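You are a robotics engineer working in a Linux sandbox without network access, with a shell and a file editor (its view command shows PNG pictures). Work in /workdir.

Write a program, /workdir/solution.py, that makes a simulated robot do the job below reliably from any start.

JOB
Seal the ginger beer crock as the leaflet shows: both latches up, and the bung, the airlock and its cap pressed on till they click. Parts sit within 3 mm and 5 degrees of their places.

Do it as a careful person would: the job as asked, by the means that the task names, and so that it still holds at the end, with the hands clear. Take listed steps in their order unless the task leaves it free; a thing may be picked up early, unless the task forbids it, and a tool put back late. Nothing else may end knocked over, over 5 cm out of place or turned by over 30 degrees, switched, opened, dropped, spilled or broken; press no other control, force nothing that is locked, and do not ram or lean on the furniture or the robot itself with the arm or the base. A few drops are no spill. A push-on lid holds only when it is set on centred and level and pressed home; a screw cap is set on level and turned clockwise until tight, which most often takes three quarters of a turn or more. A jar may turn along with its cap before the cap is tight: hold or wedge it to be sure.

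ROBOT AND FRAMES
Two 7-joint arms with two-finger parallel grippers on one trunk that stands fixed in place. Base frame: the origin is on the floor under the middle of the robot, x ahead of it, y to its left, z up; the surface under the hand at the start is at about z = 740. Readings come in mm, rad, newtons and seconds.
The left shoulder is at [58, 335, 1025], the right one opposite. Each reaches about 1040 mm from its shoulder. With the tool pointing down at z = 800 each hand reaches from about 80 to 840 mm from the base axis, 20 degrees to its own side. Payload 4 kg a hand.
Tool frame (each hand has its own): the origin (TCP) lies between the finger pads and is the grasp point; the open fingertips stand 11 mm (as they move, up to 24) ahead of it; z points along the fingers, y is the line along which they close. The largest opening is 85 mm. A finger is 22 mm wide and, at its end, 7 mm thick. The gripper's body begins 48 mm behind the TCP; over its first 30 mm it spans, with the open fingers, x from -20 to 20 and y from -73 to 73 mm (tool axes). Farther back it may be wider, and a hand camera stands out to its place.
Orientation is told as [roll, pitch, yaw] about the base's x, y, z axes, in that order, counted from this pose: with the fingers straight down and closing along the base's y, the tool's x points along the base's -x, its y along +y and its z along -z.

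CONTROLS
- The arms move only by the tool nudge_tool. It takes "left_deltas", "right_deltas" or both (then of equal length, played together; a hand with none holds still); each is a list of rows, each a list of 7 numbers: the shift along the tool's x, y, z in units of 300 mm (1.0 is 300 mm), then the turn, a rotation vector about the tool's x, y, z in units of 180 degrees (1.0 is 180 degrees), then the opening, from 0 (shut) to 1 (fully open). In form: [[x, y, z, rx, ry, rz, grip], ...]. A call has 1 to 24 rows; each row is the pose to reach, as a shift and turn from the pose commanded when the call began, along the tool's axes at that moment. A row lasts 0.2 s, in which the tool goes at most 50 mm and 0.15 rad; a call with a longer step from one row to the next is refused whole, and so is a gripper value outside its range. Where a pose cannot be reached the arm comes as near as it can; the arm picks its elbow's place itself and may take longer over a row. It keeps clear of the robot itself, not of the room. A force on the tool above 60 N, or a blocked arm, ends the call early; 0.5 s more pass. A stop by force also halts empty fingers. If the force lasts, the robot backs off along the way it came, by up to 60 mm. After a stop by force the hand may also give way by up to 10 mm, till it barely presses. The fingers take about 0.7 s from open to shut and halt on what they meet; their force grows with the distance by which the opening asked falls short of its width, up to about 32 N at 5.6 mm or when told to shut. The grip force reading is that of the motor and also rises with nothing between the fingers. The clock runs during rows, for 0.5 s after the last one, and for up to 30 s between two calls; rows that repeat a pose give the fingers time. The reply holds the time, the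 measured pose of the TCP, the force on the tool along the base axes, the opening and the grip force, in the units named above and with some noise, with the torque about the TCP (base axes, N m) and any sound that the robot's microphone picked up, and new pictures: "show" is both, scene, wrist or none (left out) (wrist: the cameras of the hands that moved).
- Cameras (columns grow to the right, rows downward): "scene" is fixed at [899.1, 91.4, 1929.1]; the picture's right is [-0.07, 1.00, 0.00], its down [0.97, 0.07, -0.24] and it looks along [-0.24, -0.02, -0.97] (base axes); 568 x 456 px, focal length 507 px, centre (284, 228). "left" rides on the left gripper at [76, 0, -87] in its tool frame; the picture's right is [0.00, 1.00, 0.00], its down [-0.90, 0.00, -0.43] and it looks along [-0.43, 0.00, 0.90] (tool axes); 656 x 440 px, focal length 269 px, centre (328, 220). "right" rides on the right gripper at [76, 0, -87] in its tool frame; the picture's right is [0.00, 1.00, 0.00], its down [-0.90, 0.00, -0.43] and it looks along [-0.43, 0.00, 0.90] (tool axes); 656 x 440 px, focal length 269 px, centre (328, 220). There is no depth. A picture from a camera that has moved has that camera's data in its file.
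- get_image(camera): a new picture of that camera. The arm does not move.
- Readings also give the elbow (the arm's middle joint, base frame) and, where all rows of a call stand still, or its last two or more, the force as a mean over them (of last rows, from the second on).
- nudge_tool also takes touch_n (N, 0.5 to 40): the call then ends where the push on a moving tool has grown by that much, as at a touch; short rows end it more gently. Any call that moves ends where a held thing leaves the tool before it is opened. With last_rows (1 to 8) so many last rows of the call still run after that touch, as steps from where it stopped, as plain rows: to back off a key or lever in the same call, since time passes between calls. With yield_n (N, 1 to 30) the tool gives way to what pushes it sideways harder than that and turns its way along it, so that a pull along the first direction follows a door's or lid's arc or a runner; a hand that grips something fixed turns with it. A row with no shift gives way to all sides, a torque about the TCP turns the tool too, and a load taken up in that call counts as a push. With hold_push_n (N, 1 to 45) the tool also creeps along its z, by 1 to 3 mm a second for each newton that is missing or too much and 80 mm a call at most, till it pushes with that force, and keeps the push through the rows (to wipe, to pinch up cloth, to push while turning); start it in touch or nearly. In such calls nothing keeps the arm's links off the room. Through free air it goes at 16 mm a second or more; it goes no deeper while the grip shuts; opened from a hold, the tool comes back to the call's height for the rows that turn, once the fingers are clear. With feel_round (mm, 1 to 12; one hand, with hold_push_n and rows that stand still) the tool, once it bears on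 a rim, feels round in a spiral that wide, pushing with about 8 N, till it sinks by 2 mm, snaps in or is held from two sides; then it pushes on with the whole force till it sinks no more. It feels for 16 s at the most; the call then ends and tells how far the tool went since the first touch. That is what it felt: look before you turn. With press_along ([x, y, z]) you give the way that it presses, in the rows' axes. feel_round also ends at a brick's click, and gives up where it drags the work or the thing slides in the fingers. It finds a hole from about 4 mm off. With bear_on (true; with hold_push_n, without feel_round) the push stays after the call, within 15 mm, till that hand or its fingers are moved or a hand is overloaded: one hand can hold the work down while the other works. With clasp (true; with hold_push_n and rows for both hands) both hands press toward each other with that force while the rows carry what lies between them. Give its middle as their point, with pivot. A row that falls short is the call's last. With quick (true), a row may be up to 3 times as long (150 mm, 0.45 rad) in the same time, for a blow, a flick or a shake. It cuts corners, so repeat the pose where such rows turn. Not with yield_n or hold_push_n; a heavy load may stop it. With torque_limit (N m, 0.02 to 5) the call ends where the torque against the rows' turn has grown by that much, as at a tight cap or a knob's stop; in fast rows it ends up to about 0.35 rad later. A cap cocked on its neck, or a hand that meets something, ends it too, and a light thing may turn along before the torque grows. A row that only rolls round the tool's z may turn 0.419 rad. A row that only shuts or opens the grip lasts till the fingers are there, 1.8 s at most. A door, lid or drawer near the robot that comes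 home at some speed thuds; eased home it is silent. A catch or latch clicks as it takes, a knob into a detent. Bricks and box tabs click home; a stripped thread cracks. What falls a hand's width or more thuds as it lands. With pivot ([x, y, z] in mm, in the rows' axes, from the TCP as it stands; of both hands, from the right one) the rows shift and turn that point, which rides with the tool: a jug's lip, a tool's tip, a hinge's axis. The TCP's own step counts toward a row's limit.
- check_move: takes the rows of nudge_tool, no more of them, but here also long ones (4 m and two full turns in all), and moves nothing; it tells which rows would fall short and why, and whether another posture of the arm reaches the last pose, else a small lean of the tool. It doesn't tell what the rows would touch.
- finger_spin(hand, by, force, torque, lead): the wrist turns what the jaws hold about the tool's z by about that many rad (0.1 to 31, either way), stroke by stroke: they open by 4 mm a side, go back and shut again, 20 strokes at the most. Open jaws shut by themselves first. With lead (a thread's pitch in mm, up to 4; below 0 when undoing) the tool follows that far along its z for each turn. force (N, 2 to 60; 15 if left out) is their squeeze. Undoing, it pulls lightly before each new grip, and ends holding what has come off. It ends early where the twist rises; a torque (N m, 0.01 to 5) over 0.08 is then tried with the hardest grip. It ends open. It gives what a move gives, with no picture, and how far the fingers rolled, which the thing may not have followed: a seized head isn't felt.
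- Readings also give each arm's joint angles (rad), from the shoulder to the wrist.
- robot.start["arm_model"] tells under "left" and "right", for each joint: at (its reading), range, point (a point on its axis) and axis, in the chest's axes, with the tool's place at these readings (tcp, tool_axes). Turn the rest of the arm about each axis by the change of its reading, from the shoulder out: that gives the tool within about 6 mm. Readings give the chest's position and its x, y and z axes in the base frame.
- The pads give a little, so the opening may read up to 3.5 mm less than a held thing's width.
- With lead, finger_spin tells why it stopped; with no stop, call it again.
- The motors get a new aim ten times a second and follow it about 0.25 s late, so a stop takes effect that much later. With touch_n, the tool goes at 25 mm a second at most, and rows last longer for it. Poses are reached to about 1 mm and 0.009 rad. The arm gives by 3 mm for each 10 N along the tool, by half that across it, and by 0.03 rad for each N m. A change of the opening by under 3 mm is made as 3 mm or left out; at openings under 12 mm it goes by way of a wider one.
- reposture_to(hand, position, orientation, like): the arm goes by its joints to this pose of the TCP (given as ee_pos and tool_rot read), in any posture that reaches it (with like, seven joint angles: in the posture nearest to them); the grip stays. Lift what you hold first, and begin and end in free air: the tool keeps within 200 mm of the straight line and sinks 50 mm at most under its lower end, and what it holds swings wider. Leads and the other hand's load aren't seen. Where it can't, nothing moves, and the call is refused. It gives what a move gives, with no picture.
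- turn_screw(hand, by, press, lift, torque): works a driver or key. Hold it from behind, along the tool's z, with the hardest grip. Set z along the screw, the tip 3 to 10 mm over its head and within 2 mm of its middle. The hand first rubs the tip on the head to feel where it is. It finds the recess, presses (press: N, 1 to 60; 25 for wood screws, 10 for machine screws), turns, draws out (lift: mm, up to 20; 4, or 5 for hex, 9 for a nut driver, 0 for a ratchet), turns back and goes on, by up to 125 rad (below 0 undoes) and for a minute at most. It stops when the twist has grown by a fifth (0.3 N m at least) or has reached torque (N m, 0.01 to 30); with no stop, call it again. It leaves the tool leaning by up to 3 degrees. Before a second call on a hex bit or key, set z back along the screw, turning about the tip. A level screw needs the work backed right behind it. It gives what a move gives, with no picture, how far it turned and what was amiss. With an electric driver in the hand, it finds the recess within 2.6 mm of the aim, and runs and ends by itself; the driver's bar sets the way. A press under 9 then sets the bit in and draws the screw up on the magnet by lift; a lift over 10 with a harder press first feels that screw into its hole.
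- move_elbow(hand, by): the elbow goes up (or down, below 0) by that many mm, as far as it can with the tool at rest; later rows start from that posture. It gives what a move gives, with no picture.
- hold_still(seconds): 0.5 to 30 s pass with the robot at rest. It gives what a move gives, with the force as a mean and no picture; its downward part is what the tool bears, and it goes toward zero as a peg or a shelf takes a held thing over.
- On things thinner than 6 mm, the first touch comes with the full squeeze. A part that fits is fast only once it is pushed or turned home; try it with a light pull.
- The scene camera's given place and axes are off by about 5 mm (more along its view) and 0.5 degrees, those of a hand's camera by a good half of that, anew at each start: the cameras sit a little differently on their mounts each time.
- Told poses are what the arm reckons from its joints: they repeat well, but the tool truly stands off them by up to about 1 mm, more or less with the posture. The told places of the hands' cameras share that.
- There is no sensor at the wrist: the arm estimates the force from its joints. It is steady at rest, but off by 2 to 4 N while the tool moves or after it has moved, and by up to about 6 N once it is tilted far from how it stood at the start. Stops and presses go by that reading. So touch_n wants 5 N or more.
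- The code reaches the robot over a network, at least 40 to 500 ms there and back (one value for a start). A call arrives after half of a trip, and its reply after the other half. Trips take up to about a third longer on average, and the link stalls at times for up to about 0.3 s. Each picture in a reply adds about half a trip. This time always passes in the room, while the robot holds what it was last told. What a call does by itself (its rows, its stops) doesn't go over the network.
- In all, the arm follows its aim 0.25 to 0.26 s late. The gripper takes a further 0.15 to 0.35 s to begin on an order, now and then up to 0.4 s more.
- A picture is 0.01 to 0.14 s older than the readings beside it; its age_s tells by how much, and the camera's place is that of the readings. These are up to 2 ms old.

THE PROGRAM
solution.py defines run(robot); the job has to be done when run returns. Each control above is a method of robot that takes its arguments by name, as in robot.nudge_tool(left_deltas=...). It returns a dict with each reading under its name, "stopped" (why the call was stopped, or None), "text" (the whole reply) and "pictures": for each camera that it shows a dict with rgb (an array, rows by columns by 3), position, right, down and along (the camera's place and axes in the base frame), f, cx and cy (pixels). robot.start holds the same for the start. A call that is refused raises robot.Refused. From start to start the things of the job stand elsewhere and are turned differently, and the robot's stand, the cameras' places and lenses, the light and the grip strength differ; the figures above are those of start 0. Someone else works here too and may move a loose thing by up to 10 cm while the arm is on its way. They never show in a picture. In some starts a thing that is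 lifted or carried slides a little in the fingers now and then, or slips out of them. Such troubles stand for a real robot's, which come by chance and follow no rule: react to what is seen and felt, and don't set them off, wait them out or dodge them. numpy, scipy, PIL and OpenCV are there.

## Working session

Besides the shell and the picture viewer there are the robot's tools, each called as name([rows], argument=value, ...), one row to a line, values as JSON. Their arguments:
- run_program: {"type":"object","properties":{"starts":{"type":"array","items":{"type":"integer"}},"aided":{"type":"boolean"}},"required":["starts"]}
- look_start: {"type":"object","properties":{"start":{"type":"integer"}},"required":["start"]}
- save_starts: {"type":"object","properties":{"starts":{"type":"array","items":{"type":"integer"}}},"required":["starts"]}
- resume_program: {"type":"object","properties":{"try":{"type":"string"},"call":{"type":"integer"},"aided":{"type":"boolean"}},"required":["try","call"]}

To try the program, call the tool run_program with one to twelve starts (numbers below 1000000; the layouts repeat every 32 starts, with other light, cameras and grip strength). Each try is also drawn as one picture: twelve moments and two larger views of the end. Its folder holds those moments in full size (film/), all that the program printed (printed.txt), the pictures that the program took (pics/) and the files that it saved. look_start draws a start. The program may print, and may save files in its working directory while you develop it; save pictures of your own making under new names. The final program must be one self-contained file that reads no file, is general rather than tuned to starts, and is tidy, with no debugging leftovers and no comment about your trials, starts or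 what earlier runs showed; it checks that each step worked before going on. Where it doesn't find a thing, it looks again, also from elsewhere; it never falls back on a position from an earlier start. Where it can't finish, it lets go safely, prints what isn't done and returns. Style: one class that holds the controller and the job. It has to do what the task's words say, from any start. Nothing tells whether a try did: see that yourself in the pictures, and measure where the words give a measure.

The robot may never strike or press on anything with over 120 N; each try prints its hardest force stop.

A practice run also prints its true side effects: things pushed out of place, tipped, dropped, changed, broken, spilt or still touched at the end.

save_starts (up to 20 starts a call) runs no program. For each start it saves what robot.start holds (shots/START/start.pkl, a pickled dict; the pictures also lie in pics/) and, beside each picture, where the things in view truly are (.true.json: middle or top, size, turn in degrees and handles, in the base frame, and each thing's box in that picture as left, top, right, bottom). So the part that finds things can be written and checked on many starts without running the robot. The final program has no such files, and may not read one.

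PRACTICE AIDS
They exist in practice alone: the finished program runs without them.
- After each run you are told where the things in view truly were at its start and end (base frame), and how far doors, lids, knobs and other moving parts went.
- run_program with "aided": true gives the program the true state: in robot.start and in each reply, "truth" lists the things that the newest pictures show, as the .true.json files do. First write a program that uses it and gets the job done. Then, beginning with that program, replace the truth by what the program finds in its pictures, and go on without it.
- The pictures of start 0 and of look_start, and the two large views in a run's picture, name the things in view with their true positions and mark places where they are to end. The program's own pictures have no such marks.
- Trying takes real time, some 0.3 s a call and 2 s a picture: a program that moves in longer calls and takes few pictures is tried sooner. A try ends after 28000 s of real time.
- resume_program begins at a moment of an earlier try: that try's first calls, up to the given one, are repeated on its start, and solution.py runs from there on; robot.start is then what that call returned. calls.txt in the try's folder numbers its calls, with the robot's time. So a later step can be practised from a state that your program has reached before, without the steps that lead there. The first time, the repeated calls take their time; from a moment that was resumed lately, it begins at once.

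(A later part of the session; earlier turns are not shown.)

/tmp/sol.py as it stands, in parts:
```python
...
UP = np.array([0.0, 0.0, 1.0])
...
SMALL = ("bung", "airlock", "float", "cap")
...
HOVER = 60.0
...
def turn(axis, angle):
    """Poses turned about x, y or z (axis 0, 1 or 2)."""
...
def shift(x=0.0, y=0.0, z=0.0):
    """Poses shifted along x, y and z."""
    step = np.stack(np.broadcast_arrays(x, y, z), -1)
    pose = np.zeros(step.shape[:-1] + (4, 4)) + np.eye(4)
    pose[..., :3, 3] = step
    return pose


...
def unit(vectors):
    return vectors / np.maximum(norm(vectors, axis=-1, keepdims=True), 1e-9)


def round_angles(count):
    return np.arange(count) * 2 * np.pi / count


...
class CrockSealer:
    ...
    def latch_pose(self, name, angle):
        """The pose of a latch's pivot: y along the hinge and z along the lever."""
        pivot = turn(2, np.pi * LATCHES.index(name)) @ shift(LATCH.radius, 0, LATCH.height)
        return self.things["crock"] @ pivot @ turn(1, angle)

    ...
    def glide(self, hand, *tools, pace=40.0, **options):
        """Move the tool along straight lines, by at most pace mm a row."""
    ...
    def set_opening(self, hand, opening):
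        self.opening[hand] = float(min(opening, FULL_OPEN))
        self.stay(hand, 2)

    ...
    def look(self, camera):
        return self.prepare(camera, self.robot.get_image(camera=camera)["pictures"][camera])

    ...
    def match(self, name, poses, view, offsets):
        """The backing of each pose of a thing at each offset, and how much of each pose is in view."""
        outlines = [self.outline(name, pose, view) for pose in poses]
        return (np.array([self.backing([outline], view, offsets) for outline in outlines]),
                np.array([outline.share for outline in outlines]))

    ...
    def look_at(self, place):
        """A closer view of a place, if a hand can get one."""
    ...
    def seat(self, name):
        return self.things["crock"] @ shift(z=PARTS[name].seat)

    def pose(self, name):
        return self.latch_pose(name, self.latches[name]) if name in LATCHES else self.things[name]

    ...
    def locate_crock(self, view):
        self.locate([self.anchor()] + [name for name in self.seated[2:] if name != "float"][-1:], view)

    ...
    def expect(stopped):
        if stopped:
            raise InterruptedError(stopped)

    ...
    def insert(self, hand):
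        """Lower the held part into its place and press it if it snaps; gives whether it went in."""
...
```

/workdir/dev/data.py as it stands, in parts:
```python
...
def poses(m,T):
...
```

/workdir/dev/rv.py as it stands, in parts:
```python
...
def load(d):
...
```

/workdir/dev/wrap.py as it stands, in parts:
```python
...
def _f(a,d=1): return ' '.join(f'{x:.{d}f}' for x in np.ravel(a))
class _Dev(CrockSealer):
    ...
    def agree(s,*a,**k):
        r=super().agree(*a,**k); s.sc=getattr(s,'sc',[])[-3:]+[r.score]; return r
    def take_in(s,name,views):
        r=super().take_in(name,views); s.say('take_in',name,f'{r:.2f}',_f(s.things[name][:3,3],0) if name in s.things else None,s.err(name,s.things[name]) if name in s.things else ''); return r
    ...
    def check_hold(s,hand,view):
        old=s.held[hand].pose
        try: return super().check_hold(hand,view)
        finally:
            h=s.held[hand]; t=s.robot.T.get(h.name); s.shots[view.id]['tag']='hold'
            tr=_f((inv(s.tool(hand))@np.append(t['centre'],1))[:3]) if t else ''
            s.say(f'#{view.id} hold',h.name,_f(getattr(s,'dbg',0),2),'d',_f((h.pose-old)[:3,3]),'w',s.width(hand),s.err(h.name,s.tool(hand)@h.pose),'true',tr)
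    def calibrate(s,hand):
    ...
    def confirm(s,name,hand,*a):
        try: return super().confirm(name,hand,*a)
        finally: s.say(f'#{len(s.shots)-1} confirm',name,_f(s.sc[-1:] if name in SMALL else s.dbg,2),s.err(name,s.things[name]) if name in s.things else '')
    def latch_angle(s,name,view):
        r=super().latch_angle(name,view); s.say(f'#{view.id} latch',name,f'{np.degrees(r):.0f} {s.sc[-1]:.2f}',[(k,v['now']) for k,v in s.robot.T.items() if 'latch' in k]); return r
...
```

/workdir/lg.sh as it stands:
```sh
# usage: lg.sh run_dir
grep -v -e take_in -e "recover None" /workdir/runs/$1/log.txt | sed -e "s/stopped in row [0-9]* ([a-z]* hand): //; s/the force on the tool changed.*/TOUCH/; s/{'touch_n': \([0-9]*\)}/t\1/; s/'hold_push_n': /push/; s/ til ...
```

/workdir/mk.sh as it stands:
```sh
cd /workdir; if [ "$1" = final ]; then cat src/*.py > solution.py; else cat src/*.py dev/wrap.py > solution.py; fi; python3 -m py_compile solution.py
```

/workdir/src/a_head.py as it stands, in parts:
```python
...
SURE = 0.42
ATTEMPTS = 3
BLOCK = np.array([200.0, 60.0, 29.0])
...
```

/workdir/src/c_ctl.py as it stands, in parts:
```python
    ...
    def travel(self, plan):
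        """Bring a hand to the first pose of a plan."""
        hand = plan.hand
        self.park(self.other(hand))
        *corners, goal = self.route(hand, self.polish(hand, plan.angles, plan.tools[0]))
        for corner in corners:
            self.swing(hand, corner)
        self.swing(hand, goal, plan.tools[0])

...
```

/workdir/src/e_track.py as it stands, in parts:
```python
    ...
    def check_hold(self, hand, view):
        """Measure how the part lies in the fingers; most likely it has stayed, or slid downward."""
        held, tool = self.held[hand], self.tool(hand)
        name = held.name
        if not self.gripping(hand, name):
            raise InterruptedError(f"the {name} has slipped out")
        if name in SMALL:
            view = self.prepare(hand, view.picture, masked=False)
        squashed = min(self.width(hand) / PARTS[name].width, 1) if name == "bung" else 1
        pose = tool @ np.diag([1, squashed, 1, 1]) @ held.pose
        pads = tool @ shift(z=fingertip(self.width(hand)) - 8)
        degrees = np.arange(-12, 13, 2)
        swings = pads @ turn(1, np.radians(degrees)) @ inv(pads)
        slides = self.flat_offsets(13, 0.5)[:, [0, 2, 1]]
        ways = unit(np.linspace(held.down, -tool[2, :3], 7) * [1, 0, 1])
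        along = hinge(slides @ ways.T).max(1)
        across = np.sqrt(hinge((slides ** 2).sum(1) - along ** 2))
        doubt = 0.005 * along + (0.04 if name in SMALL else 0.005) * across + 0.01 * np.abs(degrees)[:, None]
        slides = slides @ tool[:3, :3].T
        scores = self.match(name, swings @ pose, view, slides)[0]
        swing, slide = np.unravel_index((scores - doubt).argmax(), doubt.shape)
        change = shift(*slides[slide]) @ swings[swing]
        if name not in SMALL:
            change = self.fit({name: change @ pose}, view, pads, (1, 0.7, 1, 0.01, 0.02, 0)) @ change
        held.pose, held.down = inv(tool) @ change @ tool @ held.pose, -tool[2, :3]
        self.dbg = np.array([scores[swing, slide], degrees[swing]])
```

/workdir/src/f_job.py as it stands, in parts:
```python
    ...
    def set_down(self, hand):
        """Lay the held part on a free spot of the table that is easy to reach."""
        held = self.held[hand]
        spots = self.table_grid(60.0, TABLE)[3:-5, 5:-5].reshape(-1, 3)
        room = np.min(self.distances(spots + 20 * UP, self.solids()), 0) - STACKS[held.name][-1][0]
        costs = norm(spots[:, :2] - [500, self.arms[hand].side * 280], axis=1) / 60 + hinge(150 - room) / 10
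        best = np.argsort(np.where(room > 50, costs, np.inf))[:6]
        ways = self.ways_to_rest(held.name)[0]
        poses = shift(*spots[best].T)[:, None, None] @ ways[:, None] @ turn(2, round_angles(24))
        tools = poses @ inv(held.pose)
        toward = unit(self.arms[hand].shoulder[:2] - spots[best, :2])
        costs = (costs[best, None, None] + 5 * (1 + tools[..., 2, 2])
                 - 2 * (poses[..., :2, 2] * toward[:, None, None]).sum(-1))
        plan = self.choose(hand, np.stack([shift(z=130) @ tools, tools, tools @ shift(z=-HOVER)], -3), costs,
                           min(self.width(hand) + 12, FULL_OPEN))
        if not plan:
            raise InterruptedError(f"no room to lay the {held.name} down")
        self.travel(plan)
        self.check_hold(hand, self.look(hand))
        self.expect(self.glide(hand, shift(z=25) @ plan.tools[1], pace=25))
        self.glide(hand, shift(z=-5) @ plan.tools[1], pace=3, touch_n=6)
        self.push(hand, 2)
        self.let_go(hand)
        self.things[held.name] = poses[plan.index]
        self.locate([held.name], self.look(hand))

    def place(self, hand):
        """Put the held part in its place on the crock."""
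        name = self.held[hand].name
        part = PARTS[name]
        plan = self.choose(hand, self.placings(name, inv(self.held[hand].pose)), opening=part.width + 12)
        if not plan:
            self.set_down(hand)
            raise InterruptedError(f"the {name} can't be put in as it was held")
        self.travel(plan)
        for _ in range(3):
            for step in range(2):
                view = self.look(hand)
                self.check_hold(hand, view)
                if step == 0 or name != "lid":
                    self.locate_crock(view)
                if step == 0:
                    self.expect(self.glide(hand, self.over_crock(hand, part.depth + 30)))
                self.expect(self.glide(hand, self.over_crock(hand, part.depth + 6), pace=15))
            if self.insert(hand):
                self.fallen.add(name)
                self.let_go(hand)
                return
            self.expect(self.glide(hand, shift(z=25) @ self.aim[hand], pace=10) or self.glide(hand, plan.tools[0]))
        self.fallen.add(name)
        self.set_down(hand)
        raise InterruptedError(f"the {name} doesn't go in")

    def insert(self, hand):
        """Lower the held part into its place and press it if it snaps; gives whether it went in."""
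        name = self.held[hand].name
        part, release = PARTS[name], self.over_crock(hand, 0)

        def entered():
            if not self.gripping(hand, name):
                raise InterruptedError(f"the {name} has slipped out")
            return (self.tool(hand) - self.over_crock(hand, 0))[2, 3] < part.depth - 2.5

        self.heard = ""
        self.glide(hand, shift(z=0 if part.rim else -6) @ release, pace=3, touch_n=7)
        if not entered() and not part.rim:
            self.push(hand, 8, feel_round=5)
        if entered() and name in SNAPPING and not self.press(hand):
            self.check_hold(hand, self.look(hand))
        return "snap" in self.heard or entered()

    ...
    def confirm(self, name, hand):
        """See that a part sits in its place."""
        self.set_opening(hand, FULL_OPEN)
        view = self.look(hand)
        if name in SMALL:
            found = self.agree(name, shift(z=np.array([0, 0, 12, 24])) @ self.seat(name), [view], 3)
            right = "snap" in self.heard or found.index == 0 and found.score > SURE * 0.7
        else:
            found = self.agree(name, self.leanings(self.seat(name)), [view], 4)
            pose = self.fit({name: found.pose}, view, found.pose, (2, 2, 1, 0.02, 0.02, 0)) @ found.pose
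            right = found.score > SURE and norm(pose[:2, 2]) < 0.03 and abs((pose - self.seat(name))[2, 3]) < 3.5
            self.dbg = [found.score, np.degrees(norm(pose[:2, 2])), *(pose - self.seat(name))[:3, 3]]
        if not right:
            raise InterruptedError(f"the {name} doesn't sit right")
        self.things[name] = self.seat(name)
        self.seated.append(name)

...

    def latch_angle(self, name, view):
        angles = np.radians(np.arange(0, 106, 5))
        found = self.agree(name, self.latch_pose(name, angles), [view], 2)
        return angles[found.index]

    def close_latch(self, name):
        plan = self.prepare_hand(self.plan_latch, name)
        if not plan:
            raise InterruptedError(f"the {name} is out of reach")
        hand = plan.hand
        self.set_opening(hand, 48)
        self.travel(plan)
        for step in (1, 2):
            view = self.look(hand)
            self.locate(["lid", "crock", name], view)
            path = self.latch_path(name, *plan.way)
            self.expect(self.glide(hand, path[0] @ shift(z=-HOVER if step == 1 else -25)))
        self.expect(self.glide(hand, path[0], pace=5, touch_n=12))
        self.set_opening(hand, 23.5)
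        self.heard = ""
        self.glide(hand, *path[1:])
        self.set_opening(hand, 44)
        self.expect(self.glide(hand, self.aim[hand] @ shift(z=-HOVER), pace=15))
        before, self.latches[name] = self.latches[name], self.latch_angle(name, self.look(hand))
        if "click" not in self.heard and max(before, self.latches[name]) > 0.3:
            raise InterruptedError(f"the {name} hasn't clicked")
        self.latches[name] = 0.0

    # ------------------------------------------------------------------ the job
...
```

View /workdir/m.png

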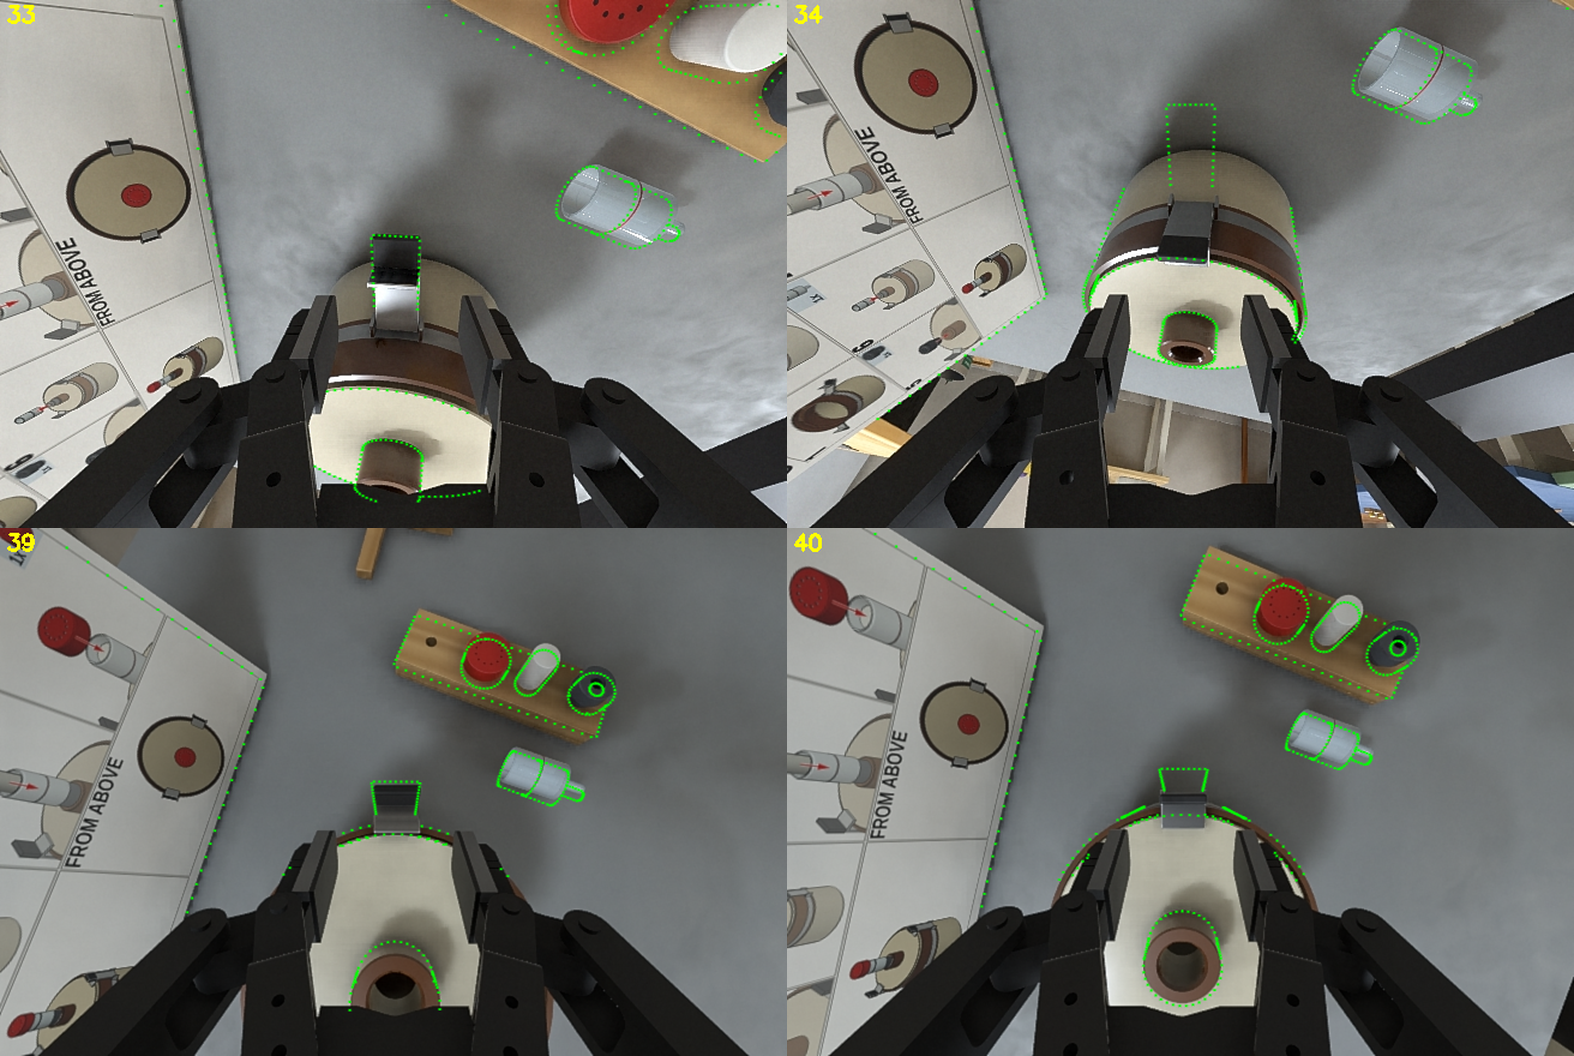

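```bash
cd /workdir; cp -r src src_bak2; python3 - <<'E'
from dev.ed import *
rep('''        poses = shift(*spots[best].T)[:, None, None] @ ways[:, None] @ turn(2, round_angles(24))
        tools = poses @ inv(held.pose)
''','''        poses = shift(*spots[best].T)[:, None, None] @ ways[:, None]
        tools = poses @ turn(2, round_angles(24)) @ inv(held.pose)
''')
rep("self.things[held.name] = poses[plan.index]","self.things[held.name] = poses[plan.index[:2]][0]")
rep('''            if self.insert(hand):
                self.fallen.add(name)
''','''            if self.insert(hand):
                if "snap" not in self.heard and name != "lid":
                    self.locate_crock(self.look(hand))
                self.fallen.add(name)
''')
rep('''        self.glide(hand, shift(z=0 if part.rim else -6) @ release, pace=3, touch_n=7)
''','''        if not self.glide(hand, shift(z=0 if part.rim else -9) @ release, pace=3, touch_n=7) and not part.rim:
            return False
''')
fn('latch_angle','''
    def latch_angle(self, name, view):
        """How far a latch stands open, by one view and a second from elsewhere."""
        angles = np.radians(np.arange(0, 106, 5))
        views = [view] + self.look_at(self.latch_pose(name, 0.0)[:3, 3])
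        return angles[self.agree(name, self.latch_pose(name, angles), views, 2).index]
''')
rep('''        self.glide(hand, *path[1:])
        self.set_opening(hand, 44)
        self.expect(self.glide(hand, self.aim[hand] @ shift(z=-HOVER), pace=15))
        before, self.latches[name] = self.latches[name], self.latch_angle(name, self.look(hand))
        if "click" not in self.heard and max(before, self.latches[name]) > 0.3:
            raise InterruptedError(f"the {name} hasn't clicked")
        self.latches[name] = 0.0
''','''        if not self.glide(hand, *path[1:]) and "click" not in self.heard:
            inward = unit((self.things["crock"] - path[-1])[:3, 3] * [1, 1, 0])
            self.set_opening(hand, 20)
            self.glide(hand, shift(*(7 * inward + 1.5 * UP)) @ self.aim[hand], pace=2, touch_n=25)
        before, self.latches[name] = self.latches[name], 0.0
        self.set_opening(hand, 44)
        self.expect(self.glide(hand, self.aim[hand] @ shift(z=-HOVER), pace=15))
        if "click" not in self.heard:
            self.latches[name] = self.latch_angle(name, self.look(hand))
            if max(before, self.latches[name]) > 0.1:
                raise InterruptedError(f"the {name} hasn't clicked")
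            self.latches[name] = 0.0
''')
rep('''        self.dbg = np.array([scores[swing, slide], degrees[swing]])
''','')
rep('''            self.dbg = [found.score, np.degrees(norm(pose[:2, 2])), *(pose - self.seat(name))[:3, 3]]
''','')
rep("ATTEMPTS = 3","ATTEMPTS = 7")
rep('''        """Bring a hand to the first pose of a plan."""
''','''        """Bring a hand to the first pose of a plan."""
        if not plan:
            raise InterruptedError("the arms have no room to move")
''')
s=open('dev/wrap.py').read()
s=s.replace("_f(getattr(s,'dbg',0),2)","_f(getattr(s,'lm',0),2)").replace("_f(s.sc[-1:] if name in SMALL else s.dbg,2)","_f(s.sc[-1:],2)")
s=s.replace("    def take_in(s,name,views):","    def match(s,*a):\n        r=super().match(*a); s.lm=r[0].max(); return r\n    def take_in(s,name,views):")
open('dev/wrap.py','w').write(s)
E
sh mk.sh
```

```text
(no output)
```

run_program(starts=[11,12,15,17,18,21,22,23,24,25,26,27], aided=true)

```text
start 11: the program ran to its end; ended at 384 s after 218 calls; force stops 0; side effects: none; picture: runs/020_start11/film.png
truly, at the start (base frame, mm): stoneware crock middle [672.0, -64.0, 799.0], turned -80.0 degrees; sealing ring middle [751.0, -508.0, 756.0], turned -100.0 degrees; crock lid middle [624.0, 179.0, 757.0], turned -119.0 degrees; airlock float middle [824.0, -312.0, 787.0], turned -75.0 degrees; rubber bung middle [776.0, -325.0, 783.0], turned -75.0 degrees; airlock middle [648.0, -242.0, 757.0], turned -33.0 degrees; airlock cap middle [868.0, -301.0, 776.0], turned -75.0 degrees; left crock latch middle [651.0, 58.0, 821.0], turned to 100.0 degrees (shut 0.0, open 100.0); right crock latch middle [694.0, -187.0, 821.0], turned to 100.0 degrees (shut 0.0, open 100.0)
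truly, at the end (base frame, mm): stoneware crock middle [674.0, -67.0, 799.0], turned -80.0 degrees; sealing ring middle [673.0, -66.0, 848.0], turned -69.0 degrees; crock lid middle [674.0, -68.0, 869.0], turned -134.0 degrees; airlock middle [674.0, -68.0, 914.0], turned 136.0 degrees; airlock cap middle [674.0, -68.0, 946.0], turned -45.0 degrees; right crock latch middle [689.0, -154.0, 859.0], turned to -0.0 degrees (shut 0.0, open 100.0)
truly, parts that move: left crock latch turns from 0 (shut) to 100 (open) degrees: 100 at the start, -0 to 100 on the way, -0 at the end; right crock latch turns from 0 (shut) to 100 (open) degrees: 100 at the start, -0 to 100 on the way, -0 at the end
The crock is sealed.

start 12: the program ran to its end; ended at 498 s after 286 calls; force stops 0; side effects: none; picture: runs/020_start12/film.png
truly, at the start (base frame, mm): stoneware crock middle [654.0, -21.0, 799.0], turned -74.0 degrees; sealing ring middle [851.0, -359.0, 756.0], turned -97.0 degrees; crock lid middle [674.0, 320.0, 757.0], turned -8.0 degrees; airlock float middle [625.0, -207.0, 787.0], turned -85.0 degrees; rubber bung middle [575.0, -211.0, 783.0], turned -85.0 degrees; airlock middle [805.0, 111.0, 757.0], turned -103.0 degrees; airlock cap middle [670.0, -203.0, 776.0], turned -85.0 degrees; left crock latch middle [619.0, 99.0, 821.0], turned to 100.0 degrees (shut 0.0, open 100.0); right crock latch middle [688.0, -141.0, 821.0], turned to 100.0 degrees (shut 0.0, open 100.0); wooden parts block middle [650.0, -205.0, 754.0], turned -85.0 degrees
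truly, at the end (base frame, mm): stoneware crock middle [654.0, -22.0, 799.0], turned -75.0 degrees; sealing ring middle [653.0, -23.0, 848.0], turned -58.0 degrees; crock lid middle [652.0, -23.0, 869.0], turned -75.0 degrees; airlock float middle [654.0, -22.0, 925.0], turned -72.0 degrees; rubber bung middle [652.0, -23.0, 886.0], turned -71.0 degrees; airlock middle [653.0, -23.0, 914.0], turned 74.0 degrees; airlock cap middle [653.0, -23.0, 946.0], turned -70.0 degrees; left crock latch middle [632.0, 64.0, 859.0], turned to -0.0 degrees (shut 0.0, open 100.0)
truly, parts that move: left crock latch turns from 0 (shut) to 100 (open) degrees: 100 at the start, -0 to 100 on the way, -0 at the end; right crock latch turns from 0 (shut) to 100 (open) degrees: 100 at the start, -0 to 100 on the way, -0 at the end
lid: stopped in row 4 (left hand): the held thing left the tool; the commanded pose is now the measured one
lid: the lid has slipped out
The crock is sealed.

start 15: the program ran to its end; ended at 906 s after 578 calls; force stops 0; side effects: none; picture: runs/020_start15/film.png
truly, at the start (base frame, mm): stoneware crock middle [511.0, -134.0, 799.0], turned 150.0 degrees; sealing ring middle [613.0, -493.0, 756.0], turned -98.0 degrees; crock lid middle [489.0, 158.0, 757.0], turned -175.0 degrees; airlock float middle [560.0, -325.0, 787.0], turned -81.0 degrees; rubber bung middle [511.0, -333.0, 783.0], turned -81.0 degrees; airlock middle [681.0, -173.0, 757.0], turned -176.0 degrees; airlock cap middle [605.0, -318.0, 776.0], turned -81.0 degrees; right crock latch middle [403.0, -72.0, 821.0], turned to 100.0 degrees (shut 0.0, open 100.0); left crock latch middle [619.0, -197.0, 821.0], turned to 100.0 degrees (shut 0.0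, open 100.0); wooden parts block middle [585.0, -321.0, 754.0], turned -81.0 degrees; wooden cross rest middle [613.0, -493.0, 746.0], turned -98.0 degrees
truly, at the end (base frame, mm): stoneware crock middle [514.0, -137.0, 799.0], turned 149.0 degrees; sealing ring middle [514.0, -136.0, 848.0], turned -67.0 degrees; crock lid middle [516.0, -137.0, 869.0], turned 139.0 degrees; airlock float middle [516.0, -137.0, 918.0], turned -63.0 degrees; rubber bung middle [516.0, -137.0, 886.0], turned -55.0 degrees; airlock middle [656.0, -66.0, 757.0], turned -12.0 degrees; airlock cap middle [459.0, 179.0, 747.0], turned -35.0 degrees; right crock latch middle [438.0, -91.0, 859.0], turned to -0.0 degrees (shut 0.0, open 100.0); left crock latch middle [590.0, -183.0, 859.0], turned to -0.0 degrees (shut 0.0, open 100.0); wooden parts block middle [585.0, -322.0, 754.0], turned -81.0 degrees
truly, parts that move: right crock latch turns from 0 (shut) to 100 (open) degrees: 100 at the start, -0 to 100 on the way, -0 at the end; left crock latch turns from 0 (shut) to 100 (open) degrees: 100 at the start, -0 to 100 on the way, -0 at the end
cap: the cap doesn't go in
cap: the cap doesn't go in
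cap: the cap doesn't go in
cap: the cap doesn't go in
cap: the cap doesn't go in
cap: the cap doesn't go in
cap: the fingers missed the cap
Not done: cap.

start 17: the program ran to its end; ended at 387 s after 234 calls; force stops 0; side effects: none; picture: runs/020_start17/film.png
truly, at the start (base frame, mm): stoneware crock middle [629.0, -55.0, 799.0], turned 8.0 degrees; sealing ring middle [576.0, -516.0, 756.0], turned -83.0 degrees; crock lid middle [623.0, 211.0, 757.0], turned 115.0 degrees; airlock float middle [514.0, -271.0, 787.0], turned -109.0 degrees; rubber bung middle [467.0, -254.0, 783.0], turned -109.0 degrees; airlock middle [753.0, -326.0, 757.0], turned -38.0 degrees; airlock cap middle [557.0, -285.0, 776.0], turned -109.0 degrees; left crock latch middle [505.0, -73.0, 821.0], turned to 100.0 degrees (shut 0.0, open 100.0); wooden parts block middle [538.0, -279.0, 754.0], turned -109.0 degrees; right crock latch middle [752.0, -37.0, 821.0], turned to 100.0 degrees (shut 0.0, open 100.0); wooden cross rest middle [576.0, -516.0, 746.0], turned -83.0 degrees
truly, at the end (base frame, mm): stoneware crock middle [633.0, -55.0, 799.0], turned 8.0 degrees; sealing ring middle [633.0, -54.0, 848.0], turned -41.0 degrees; crock lid middle [635.0, -54.0, 869.0], turned 71.0 degrees; rubber bung middle [635.0, -54.0, 886.0], turned -108.0 degrees; airlock middle [635.0, -54.0, 914.0], turned -119.0 degrees; airlock cap middle [636.0, -54.0, 946.0], turned 167.0 degrees; left crock latch middle [545.0, -68.0, 859.0], turned to -0.0 degrees (shut 0.0, open 100.0); wooden parts block middle [538.0, -279.0, 754.0], turned -109.0 degrees
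truly, parts that move: left crock latch turns from 0 (shut) to 100 (open) degrees: 100 at the start, -0 to 100 on the way, -0 at the end; right crock latch turns from 0 (shut) to 100 (open) degrees: 100 at the start, -0 to 100 on the way, -0 at the end
The crock is sealed.

start 18: the program ran to its end; ended at 411 s after 217 calls; force stops 0; side effects: none; picture: runs/020_start18/film.png
truly, at the start (base frame, mm): stoneware crock middle [684.0, -71.0, 799.0], turned -59.0 degrees; sealing ring middle [718.0, -429.0, 756.0], turned -96.0 degrees; crock lid middle [767.0, 208.0, 757.0], turned -128.0 degrees; airlock float middle [739.0, -272.0, 787.0], turned -89.0 degrees; rubber bung middle [689.0, -273.0, 783.0], turned -89.0 degrees; airlock middle [508.0, -270.0, 757.0], turned 111.0 degrees; airlock cap middle [784.0, -270.0, 776.0], turned -89.0 degrees; left crock latch middle [621.0, 36.0, 821.0], turned to 100.0 degrees (shut 0.0, open 100.0); right crock latch middle [748.0, -178.0, 821.0], turned to 100.0 degrees (shut 0.0, open 100.0); wooden cross rest middle [718.0, -429.0, 746.0], turned -96.0 degrees; wooden parts block middle [764.0, -271.0, 754.0], turned -89.0 degrees
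truly, at the end (base frame, mm): stoneware crock middle [686.0, -71.0, 799.0], turned -61.0 degrees; sealing ring middle [686.0, -70.0, 848.0], turned -70.0 degrees; crock lid middle [686.0, -72.0, 869.0], turned -159.0 degrees; rubber bung middle [686.0, -72.0, 886.0], turned -74.0 degrees; airlock middle [686.0, -71.0, 914.0], turned -95.0 degrees; airlock cap middle [686.0, -71.0, 946.0], turned -74.0 degrees
truly, parts that move: left crock latch turns from 0 (shut) to 100 (open) degrees: 100 at the start, -0 to 100 on the way, -0 at the end; right crock latch turns from 0 (shut) to 100 (open) degrees: 100 at the start, -0 to 100 on the way, -0 at the end
The crock is sealed.

start 21: the program ran to its end; ended at 403 s after 244 calls; force stops 0; side effects: none; picture: runs/020_start21/film.png
truly, at the start (base frame, mm): stoneware crock middle [621.0, 16.0, 799.0], turned -64.0 degrees; sealing ring middle [641.0, -346.0, 756.0], turned -85.0 degrees; crock lid middle [533.0, 305.0, 757.0], turned 66.0 degrees; airlock float middle [696.0, -181.0, 787.0], turned -91.0 degrees; rubber bung middle [646.0, -180.0, 783.0], turned -91.0 degrees; airlock middle [754.0, 219.0, 757.0], turned -35.0 degrees; airlock cap middle [741.0, -182.0, 776.0], turned -91.0 degrees; left crock latch middle [567.0, 128.0, 821.0], turned to 100.0 degrees (shut 0.0, open 100.0); right crock latch middle [676.0, -96.0, 821.0], turned to 100.0 degrees (shut 0.0, open 100.0); wooden parts block middle [721.0, -182.0, 754.0], turned -91.0 degrees; wooden cross rest middle [641.0, -346.0, 746.0], turned -85.0 degrees
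truly, at the end (base frame, mm): stoneware crock middle [622.0, 16.0, 799.0], turned -65.0 degrees; sealing ring middle [621.0, 16.0, 848.0], turned -55.0 degrees; crock lid middle [624.0, 16.0, 869.0], turned 20.0 degrees; airlock float middle [624.0, 16.0, 925.0], turned -76.0 degrees; rubber bung middle [624.0, 16.0, 886.0], turned -76.0 degrees; airlock middle [624.0, 16.0, 914.0], turned 105.0 degrees; airlock cap middle [624.0, 16.0, 946.0], turned -61.0 degrees; left crock latch middle [584.0, 96.0, 859.0], turned to -0.0 degrees (shut 0.0, open 100.0)
truly, parts that move: left crock latch turns from 0 (shut) to 100 (open) degrees: 100 at the start, -0 to 100 on the way, -0 at the end; right crock latch turns from 0 (shut) to 100 (open) degrees: 100 at the start, -0 to 100 on the way, -0 at the end
The crock is sealed.

start 22: the program ran to its end; ended at 427 s after 240 calls; force stops 0; side effects: none; picture: runs/020_start22/film.png
truly, at the start (base frame, mm): stoneware crock middle [684.0, -146.0, 799.0], turned 163.0 degrees; sealing ring middle [729.0, -551.0, 756.0], turned -89.0 degrees; crock lid middle [508.0, 87.0, 757.0], turned 172.0 degrees; airlock float middle [610.0, -340.0, 787.0], turned -90.0 degrees; rubber bung middle [560.0, -340.0, 783.0], turned -90.0 degrees; airlock middle [514.0, -411.0, 757.0], turned 129.0 degrees; airlock cap middle [655.0, -340.0, 776.0], turned -90.0 degrees; wooden parts block middle [635.0, -340.0, 754.0], turned -90.0 degrees; right crock latch middle [565.0, -110.0, 821.0], turned to 100.0 degrees (shut 0.0, open 100.0); wooden cross rest middle [729.0, -551.0, 746.0], turned -89.0 degrees
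truly, at the end (base frame, mm): stoneware crock middle [687.0, -147.0, 799.0], turned 162.0 degrees; sealing ring middle [686.0, -147.0, 848.0], turned -30.0 degrees; crock lid middle [688.0, -150.0, 869.0], turned 95.0 degrees; airlock float middle [688.0, -148.0, 925.0], turned -76.0 degrees; rubber bung middle [688.0, -150.0, 886.0], turned -76.0 degrees; airlock middle [688.0, -150.0, 914.0], turned 106.0 degrees; airlock cap middle [688.0, -150.0, 946.0], turned -75.0 degrees; right crock latch middle [602.0, -120.0, 859.0], turned to -0.0 degrees (shut 0.0, open 100.0)
truly, parts that move: right crock latch turns from 0 (shut) to 100 (open) degrees: 100 at the start, -0 to 100 on the way, -0 at the end; left crock latch turns from 0 (shut) to 100 (open) degrees: 100 at the start, -0 to 100 on the way, -0 at the end
The crock is sealed.

start 23: the program ran to its end; ended at 418 s after 251 calls; force stops 0; side effects: none; picture: runs/020_start23/film.png
truly, at the start (base frame, mm): stoneware crock middle [505.0, -59.0, 799.0], turned 177.0 degrees; sealing ring middle [695.0, -392.0, 756.0], turned -97.0 degrees; crock lid middle [707.0, 368.0, 757.0], turned -128.0 degrees; airlock float middle [635.0, -213.0, 787.0], turned -90.0 degrees; rubber bung middle [585.0, -213.0, 783.0], turned -90.0 degrees; airlock middle [434.0, -293.0, 757.0], turned -132.0 degrees; airlock cap middle [680.0, -213.0, 776.0], turned -90.0 degrees; right crock latch middle [381.0, -53.0, 821.0], turned to 100.0 degrees (shut 0.0, open 100.0); left crock latch middle [630.0, -66.0, 821.0], turned to 100.0 degrees (shut 0.0, open 100.0); wooden parts block middle [660.0, -213.0, 754.0], turned -90.0 degrees
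truly, at the end (base frame, mm): stoneware crock middle [508.0, -60.0, 799.0], turned 177.0 degrees; sealing ring middle [507.0, -59.0, 848.0], turned -87.0 degrees; crock lid middle [507.0, -60.0, 869.0], turned 173.0 degrees; rubber bung middle [507.0, -60.0, 886.0], turned -76.0 degrees; airlock middle [508.0, -60.0, 914.0], turned 180.0 degrees; airlock cap middle [508.0, -60.0, 946.0], turned -75.0 degrees; right crock latch middle [419.0, -55.0, 859.0], turned to -0.0 degrees (shut 0.0, open 100.0); left crock latch middle [597.0, -64.0, 859.0], turned to 0.0 degrees (shut 0.0, open 100.0)
truly, parts that move: right crock latch turns from 0 (shut) to 100 (open) degrees: 100 at the start, -0 to 100 on the way, -0 at the end; left crock latch turns from 0 (shut) to 100 (open) degrees: 100 at the start, -0 to 100 on the way, 0 at the end
lid: stopped in row 4 (left hand): the held thing left the tool; the commanded pose is now the measured one
The crock is sealed.

start 24: the program ran to its end; ended at 335 s after 200 calls; force stops 0; side effects: none; picture: runs/020_start24/film.png
truly, at the start (base frame, mm): stoneware crock middle [613.0, -69.0, 799.0], turned 72.0 degrees; sealing ring middle [790.0, -504.0, 756.0], turned -86.0 degrees; crock lid middle [586.0, 165.0, 757.0], turned -174.0 degrees; airlock float middle [618.0, -265.0, 787.0], turned -108.0 degrees; rubber bung middle [571.0, -249.0, 783.0], turned -108.0 degrees; airlock middle [832.0, -224.0, 757.0], turned -144.0 degrees; airlock cap middle [661.0, -279.0, 776.0], turned -108.0 degrees; left crock latch middle [574.0, -187.0, 821.0], turned to 100.0 degrees (shut 0.0, open 100.0); right crock latch middle [652.0, 50.0, 821.0], turned to 100.0 degrees (shut 0.0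, open 100.0); wooden parts block middle [642.0, -273.0, 754.0], turned -108.0 degrees
truly, at the end (base frame, mm): stoneware crock middle [613.0, -68.0, 799.0], turned 72.0 degrees; sealing ring middle [611.0, -69.0, 848.0], turned -22.0 degrees; crock lid middle [614.0, -69.0, 869.0], turned 171.0 degrees; airlock float middle [615.0, -69.0, 925.0], turned -118.0 degrees; rubber bung middle [614.0, -69.0, 886.0], turned -92.0 degrees; airlock middle [614.0, -69.0, 914.0], turned 150.0 degrees; airlock cap middle [615.0, -69.0, 946.0], turned -93.0 degrees; left crock latch middle [585.0, -153.0, 859.0], turned to -0.0 degrees (shut 0.0, open 100.0)
truly, parts that move: left crock latch turns from 0 (shut) to 100 (open) degrees: 100 at the start, -0 to 100 on the way, -0 at the end; right crock latch turns from 0 (shut) to 100 (open) degrees: 100 at the start, -0 to 100 on the way, -0 at the end
The crock is sealed.

start 25: the program ran to its end; ended at 399 s after 229 calls; force stops 0; side effects: none; picture: runs/020_start25/film.png
truly, at the start (base frame, mm): stoneware crock middle [652.0, -90.0, 799.0], turned 169.0 degrees; sealing ring middle [699.0, -455.0, 756.0], turned -75.0 degrees; crock lid middle [636.0, 245.0, 757.0], turned 66.0 degrees; airlock float middle [671.0, -256.0, 787.0], turned -87.0 degrees; rubber bung middle [621.0, -258.0, 783.0], turned -87.0 degrees; airlock middle [827.0, -83.0, 757.0], turned -103.0 degrees; airlock cap middle [716.0, -254.0, 776.0], turned -87.0 degrees; right crock latch middle [530.0, -67.0, 821.0], turned to 100.0 degrees (shut 0.0, open 100.0)
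truly, at the end (base frame, mm): stoneware crock middle [654.0, -90.0, 799.0], turned 169.0 degrees; sealing ring middle [655.0, -90.0, 848.0], turned -45.0 degrees; crock lid middle [653.0, -91.0, 869.0], turned 36.0 degrees; airlock float middle [654.0, -90.0, 925.0], turned -65.0 degrees; rubber bung middle [653.0, -91.0, 886.0], turned -102.0 degrees; airlock middle [654.0, -91.0, 914.0], turned 134.0 degrees; airlock cap middle [654.0, -91.0, 946.0], turned -72.0 degrees; right crock latch middle [567.0, -74.0, 859.0], turned to -0.0 degrees (shut 0.0, open 100.0)
truly, parts that move: right crock latch turns from 0 (shut) to 100 (open) degrees: 100 at the start, -0 to 100 on the way, -0 at the end; left crock latch turns from 0 (shut) to 100 (open) degrees: 100 at the start, 0 to 100 on the way, -0 at the end
airlock: the airlock isn't where it was
The crock is sealed.

start 26: the program ran to its end; ended at 302 s after 168 calls; force stops 0; side effects: none; picture: runs/020_start26/film.png
truly, at the start (base frame, mm): stoneware crock middle [563.0, -21.0, 799.0], turned 62.0 degrees; sealing ring middle [615.0, -402.0, 756.0], turned -81.0 degrees; crock lid middle [473.0, 306.0, 757.0], turned 8.0 degrees; airlock float middle [695.0, -220.0, 787.0], turned -88.0 degrees; rubber bung middle [645.0, -222.0, 783.0], turned -88.0 degrees; airlock middle [771.0, -324.0, 757.0], turned -99.0 degrees; airlock cap middle [740.0, -219.0, 776.0], turned -88.0 degrees; left crock latch middle [505.0, -131.0, 821.0], turned to 100.0 degrees (shut 0.0, open 100.0); right crock latch middle [621.0, 90.0, 821.0], turned to 100.0 degrees (shut 0.0, open 100.0); wooden cross rest middle [615.0, -402.0, 746.0], turned -81.0 degrees; wooden parts block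 middle [720.0, -219.0, 754.0], turned -88.0 degrees; leaflet middle [838.0, 61.0, 873.0], turned -79.0 degrees
truly, at the end (base frame, mm): stoneware crock middle [563.0, -21.0, 799.0], turned 62.0 degrees; sealing ring middle [650.0, -241.0, 778.0], turned -68.0 degrees; crock lid middle [564.0, -22.0, 861.0], turned -55.0 degrees; airlock float middle [708.0, -193.0, 787.0], turned -90.0 degrees; rubber bung middle [645.0, -222.0, 783.0], turned -88.0 degrees; airlock middle [771.0, -324.0, 757.0], turned -99.0 degrees; airlock cap middle [740.0, -219.0, 776.0], turned -88.0 degrees; left crock latch middle [505.0, -131.0, 821.0], turned to 100.0 degrees (shut 0.0, open 100.0); right crock latch middle [621.0, 90.0, 821.0], turned to 100.0 degrees (shut 0.0, open 100.0)
truly, parts that move: left crock latch turns from 0 (shut) to 100 (open) degrees: 100 at the start, 100 to 100 on the way, 100 at the end; right crock latch turns from 0 (shut) to 100 (open) degrees: 100 at the start, 100 to 100 on the way, 100 at the end
ring: stopped (right hand): the held thing left the tool; the commanded pose is now the measured one
lid: the lid doesn't sit right
lid: the lid doesn't sit right
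lid: the lid doesn't sit right
lid: the lid doesn't sit right
lid: the lid doesn't sit right
lid: the lid doesn't sit right
lid: the lid doesn't sit right
Not done: lid, first latch, second latch, bung, airlock, float, cap.

start 27: the program ran to its end; ended at 371 s after 215 calls; force stops 0; side effects: none; picture: runs/020_start27/film.png
truly, at the start (base frame, mm): stoneware crock middle [650.0, -111.0, 799.0], turned -24.0 degrees; sealing ring middle [802.0, -524.0, 756.0], turned -119.0 degrees; crock lid middle [738.0, 202.0, 757.0], turned 87.0 degrees; airlock float middle [584.0, -311.0, 787.0], turned -95.0 degrees; rubber bung middle [534.0, -306.0, 783.0], turned -95.0 degrees; airlock middle [546.0, -480.0, 757.0], turned 49.0 degrees; airlock cap middle [628.0, -314.0, 776.0], turned -95.0 degrees; left crock latch middle [536.0, -61.0, 821.0], turned to 100.0 degrees (shut 0.0, open 100.0); wooden parts block middle [608.0, -313.0, 754.0], turned -95.0 degrees
truly, at the end (base frame, mm): stoneware crock middle [649.0, -111.0, 799.0], turned -24.0 degrees; sealing ring middle [649.0, -110.0, 848.0], turned -95.0 degrees; crock lid middle [650.0, -112.0, 869.0], turned 58.0 degrees; airlock float middle [648.0, -112.0, 925.0], turned -79.0 degrees; rubber bung middle [650.0, -112.0, 886.0], turned -84.0 degrees; airlock middle [650.0, -112.0, 914.0], turned -89.0 degrees; airlock cap middle [650.0, -112.0, 946.0], turned -79.0 degrees; left crock latch middle [568.0, -75.0, 859.0], turned to -0.0 degrees (shut 0.0, open 100.0); wooden parts block middle [608.0, -313.0, 754.0], turned -95.0 degrees
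truly, parts that move: left crock latch turns from 0 (shut) to 100 (open) degrees: 100 at the start, -0 to 100 on the way, -0 at the end; right crock latch turns from 0 (shut) to 100 (open) degrees: 100 at the start, -0 to 100 on the way, -0 at the end
The crock is sealed.
```

```bash
cd /workdir; cat > t23.py <<'E'
import pickle,glob,sys,numpy as np
for d in sorted(glob.glob('runs/'+sys.argv[1])):
    S=pickle.load(open(d+'/shots.pkl','rb')); out=[]; last=None
    for x in S:
        T=x['T']
        if 'lid' in T and abs(T['lid']['centre'][2]-869)<2 and not any(h and h.name=='lid' for h in x['snap']['held'].values()):
            e=tuple(int(a) for a in np.subtract(T['lid']['centre'],T['crock']['centre'])[:2]); n=len(x['snap']['seated']); L=sum(a<.1 for a in x['snap']['latches'].values())
            if e!=last: out.append(f'{n+L}:{e}'); last=e
    print(d[-7:],' '.join(out).replace(', ',','))
print(T['lid'],T['crock'],T['ring'])
E
python3 t23.py '02*'; python3 t23.py '019*' | head -8; sh lg.sh 020_start26 | head -50
```

```text
start11 1:(0,-1) 3:(1,-1) 4:(0,-1)
start12 1:(-2,-2) 3:(-2,-1)
start15 1:(1,-1) 3:(0,-1) 4:(0,0) 4:(1,0) 5:(2,0)
start17 1:(1,1) 3:(2,1) 4:(1,1) 4:(2,1)
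start18 1:(0,-2) 4:(1,-2) 4:(0,-1) 5:(-1,-1) 7:(0,-1)
start21 1:(1,0) 5:(2,0)
start22 1:(0,0) 4:(-1,0) 4:(0,-1) 5:(1,-3)
start23 1:(1,-1) 4:(1,0) 5:(-1,-1) 7:(-1,0)
start24 1:(2,0) 3:(1,0) 4:(1,-1)
start25 1:(-2,-1) 4:(-1,-1)
start26 
start27 1:(1,-2) 3:(0,-2) 4:(1,-2) 4:(0,-2) 5:(1,-1)
{'name': 'crock lid', 'centre': [650.0, -112.0, 869.0], 'size': [159.0, 159.0, 34.0], 'yaw': 58.0, 'tilt': 0, 'foot_top_z': [852.0, 886.0]} {'name': 'stoneware crock', 'centre': [649.0, -111.0, 799.0], 'size': [190.0, 172.0, 118.0], 'yaw': -24.0, 'tilt': 0, 'foot_top_z': [740.0, 858.0]} {'name': 'sealing ring', 'centre': [649.0, -110.0, 848.0], 'size': [159.0, 159.0, 8.0], 'yaw': -95.0, 'tilt': 0, 'foot_top_z': [844.0, 852.0]}
_start0 1:(0,0) 2:(-1,0) 4:(0,0)
_start1 1:(0,-1) 2:(-1,-1) 3:(0,-2) 4:(0,-1) 5:(1,-1)
start16 1:(1,-1) 7:(1,0)
_start3 1:(0,0) 3:(-1,0) 4:(0,1) 5:(-2,0)
_start4 1:(1,0) 2:(0,0) 3:(1,-1) 4:(1,1)
_start5 1:(0,2) 3:(-1,2) 4:(1,2) 5:(1,1)
_start6 1:(0,0) 4:(1,0) 7:(1,1)
_start8 1:(-1,0) 2:(-2,-1) 3:(-1,0) 4:(-2,0) 7:(-3,0)
[0 t0] ===== ring cpu 0
[23 t51] #6 locate crock 0.84 563.0 -20.5 740.0 err -0.0 0.5 -0.1
[23 t51] #7 locate crock 0.84 563.0 -20.9 740.0 err 0.0 0.1 -0.1
[23 t51] #8 locate crock 0.84 563.3 -20.8 740.0 err 0.3 0.2 -0.1
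[23 t51] #9 locate crock 0.79 563.6 -20.9 740.0 err 0.6 0.1 -0.1
[23 t51] #10 locate crock 0.79 563.0 -20.3 740.0 err -0.0 0.7 -0.1
[23 t51] #11 locate crock 0.80 562.6 -20.6 740.0 err -0.4 0.4 -0.1
[23 t51] calibrate right -4.3 -0.7 4.3 0.08 0.24 -0.13 dz 0.9 err 0.0 0.0 -0.1
[23 t51] pick ring right cost 9.5 lean 0 open 30
[26 t60] #12 locate ring 0.86 614.7 -402.9 752.0 err -0.3 -0.9 0.0
[28 t62] #13 locate ring 0.85 614.8 -402.5 752.0 err -0.2 -0.5 0.0
[30 t65]    r t12 [652.4, -337.0, 775.3] F [0, 1, 0] w 29.9  
[32 t67] #14 hold ring 0.83 d -4.4 -0.2 0.3 w 7.5 err -0.1 -0.3 -0.2 tilt 0.2/0 true -4.2 75.2 21.9
[35 t70] #15 hold ring 0.91 d 1.2 0.1 0.9 w 6.4 err 0.1 -0.2 -0.3 tilt 0.3/0 true -3.2 75.4 22.8
[36 t72]    repos r  [643.1, -173.0, 906.6] F [-2, 6, 2] w 0.0  stopped (right hand): the held thing left the tool; the commanded pose is now the meas
[49 t99] #20 confirm ring 0.77 err -84.0 219.4 70.0 tilt 0.0/26
[49 t99] ===== lid cpu 26
[63 t116] #21 locate crock 0.90 562.4 -19.9 740.0 err -0.6 1.1 -0.1
[63 t116] #22 locate crock 0.92 561.8 -18.3 740.0 err -1.2 2.7 -0.1
[63 t116] #23 locate crock 0.85 563.5 -16.5 740.0 err 0.5 4.5 -0.1
[63 t116] #24 locate crock 0.78 563.8 -16.9 740.0 err 0.8 4.1 -0.1
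[63 t116] #25 locate crock 0.88 562.3 -18.2 740.0 err -0.7 2.8 -0.1
[63 t116] #26 locate crock 0.91 562.6 -19.7 740.0 err -0.4 1.3 -0.1
[63 t116] calibrate left 5.0 -2.2 3.3 0.17 -0.69 0.39 dz 0.4 err 1.0 2.4 -0.1
[63 t116] pick lid left cost 3.0 lean 0 open 64
[66 t124] #27 locate lid 0.91 472.9 307.7 740.0 err -0.1 1.7 0.0
[68 t126] #28 locate lid 0.92 472.7 307.2 740.0 err -0.3 1.2 0.0
[70 t129]    l t12 [472.5, 307.5, 774.9] F [0, 0, 0] w 64.4  
[72 t131] #29 hold lid 0.94 d -0.2 0.1 -0.1 w 41.5 err -0.8 0.9 0.1 tilt 0.4/0 true 1.4 0.4 18.7
[75 t134] #30 hold lid 0.90 d 0.0 -0.0 0.9 w 41.2 err -1.4 1.2 -0.4 tilt 0.6/0 true 2.1 0.1 19.1
[78 t138] #31 hold lid 0.58 d -0.9 1.2 0.3 w 41.2 err -1.1 3.3 -0.2 tilt 0.5/1 true 2.2 -0.6 19.6
[78 t138] #31 locate crock 0.85 564.0 -18.9 740.0 err 1.0 2.1 -0.1
[81 t141] #32 hold lid 0.79 d 0.1 -0.8 -0.8 w 41.2 err -0.8 3.1 -0.3 tilt 0.1/1 true 2.2 -0.9 18.7
[83 t144]    l t7 [565.1, -19.5, 880.3] F [-1, 1, -2] w 41.2  
[86 t147] #33 hold lid 0.77 d -0.1 0.5 0.7 w 41.2 err -0.2 2.4 0.2 tilt 0.2/0 true 1.6 0.4 19.9
[86 t147] #33 locate crock 0.85 564.1 -19.2 740.0 err 1.1 1.8 -0.1
[89 t150] #34 hold lid 0.87 d -0.2 0.3 -0.4 w 41.2 err -1.1 3.0 -0.1 tilt 0.1/0 true 1.8 -0.4 19.3
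[91 t153]    l t7 [565.5, -20.0, 888.4] F [-2, 2, -2] w 41.2  TOUCH
[95 t157] #35 confirm lid 0.70 err 0.2 3.2 8.4 tilt 0.4/0
[107 t182] #40 confirm lid 0.76 err 2.5 2.7 8.0
[119 t205] #45 confirm lid 0.77 err 3.4 2.1 8.0
[131 t228] #50 confirm lid 0.76 err 2.6 2.2 8.0
[143 t251] #55 confirm lid 0.76 err 3.3 2.1 8.0
[155 t275] #60 confirm lid 0.77 err 2.5 2.2 8.0
[167 t299] #65 confirm lid 0.77 err 2.6 2.9 8.0
[168 t302] END cpu 70.438422013
```

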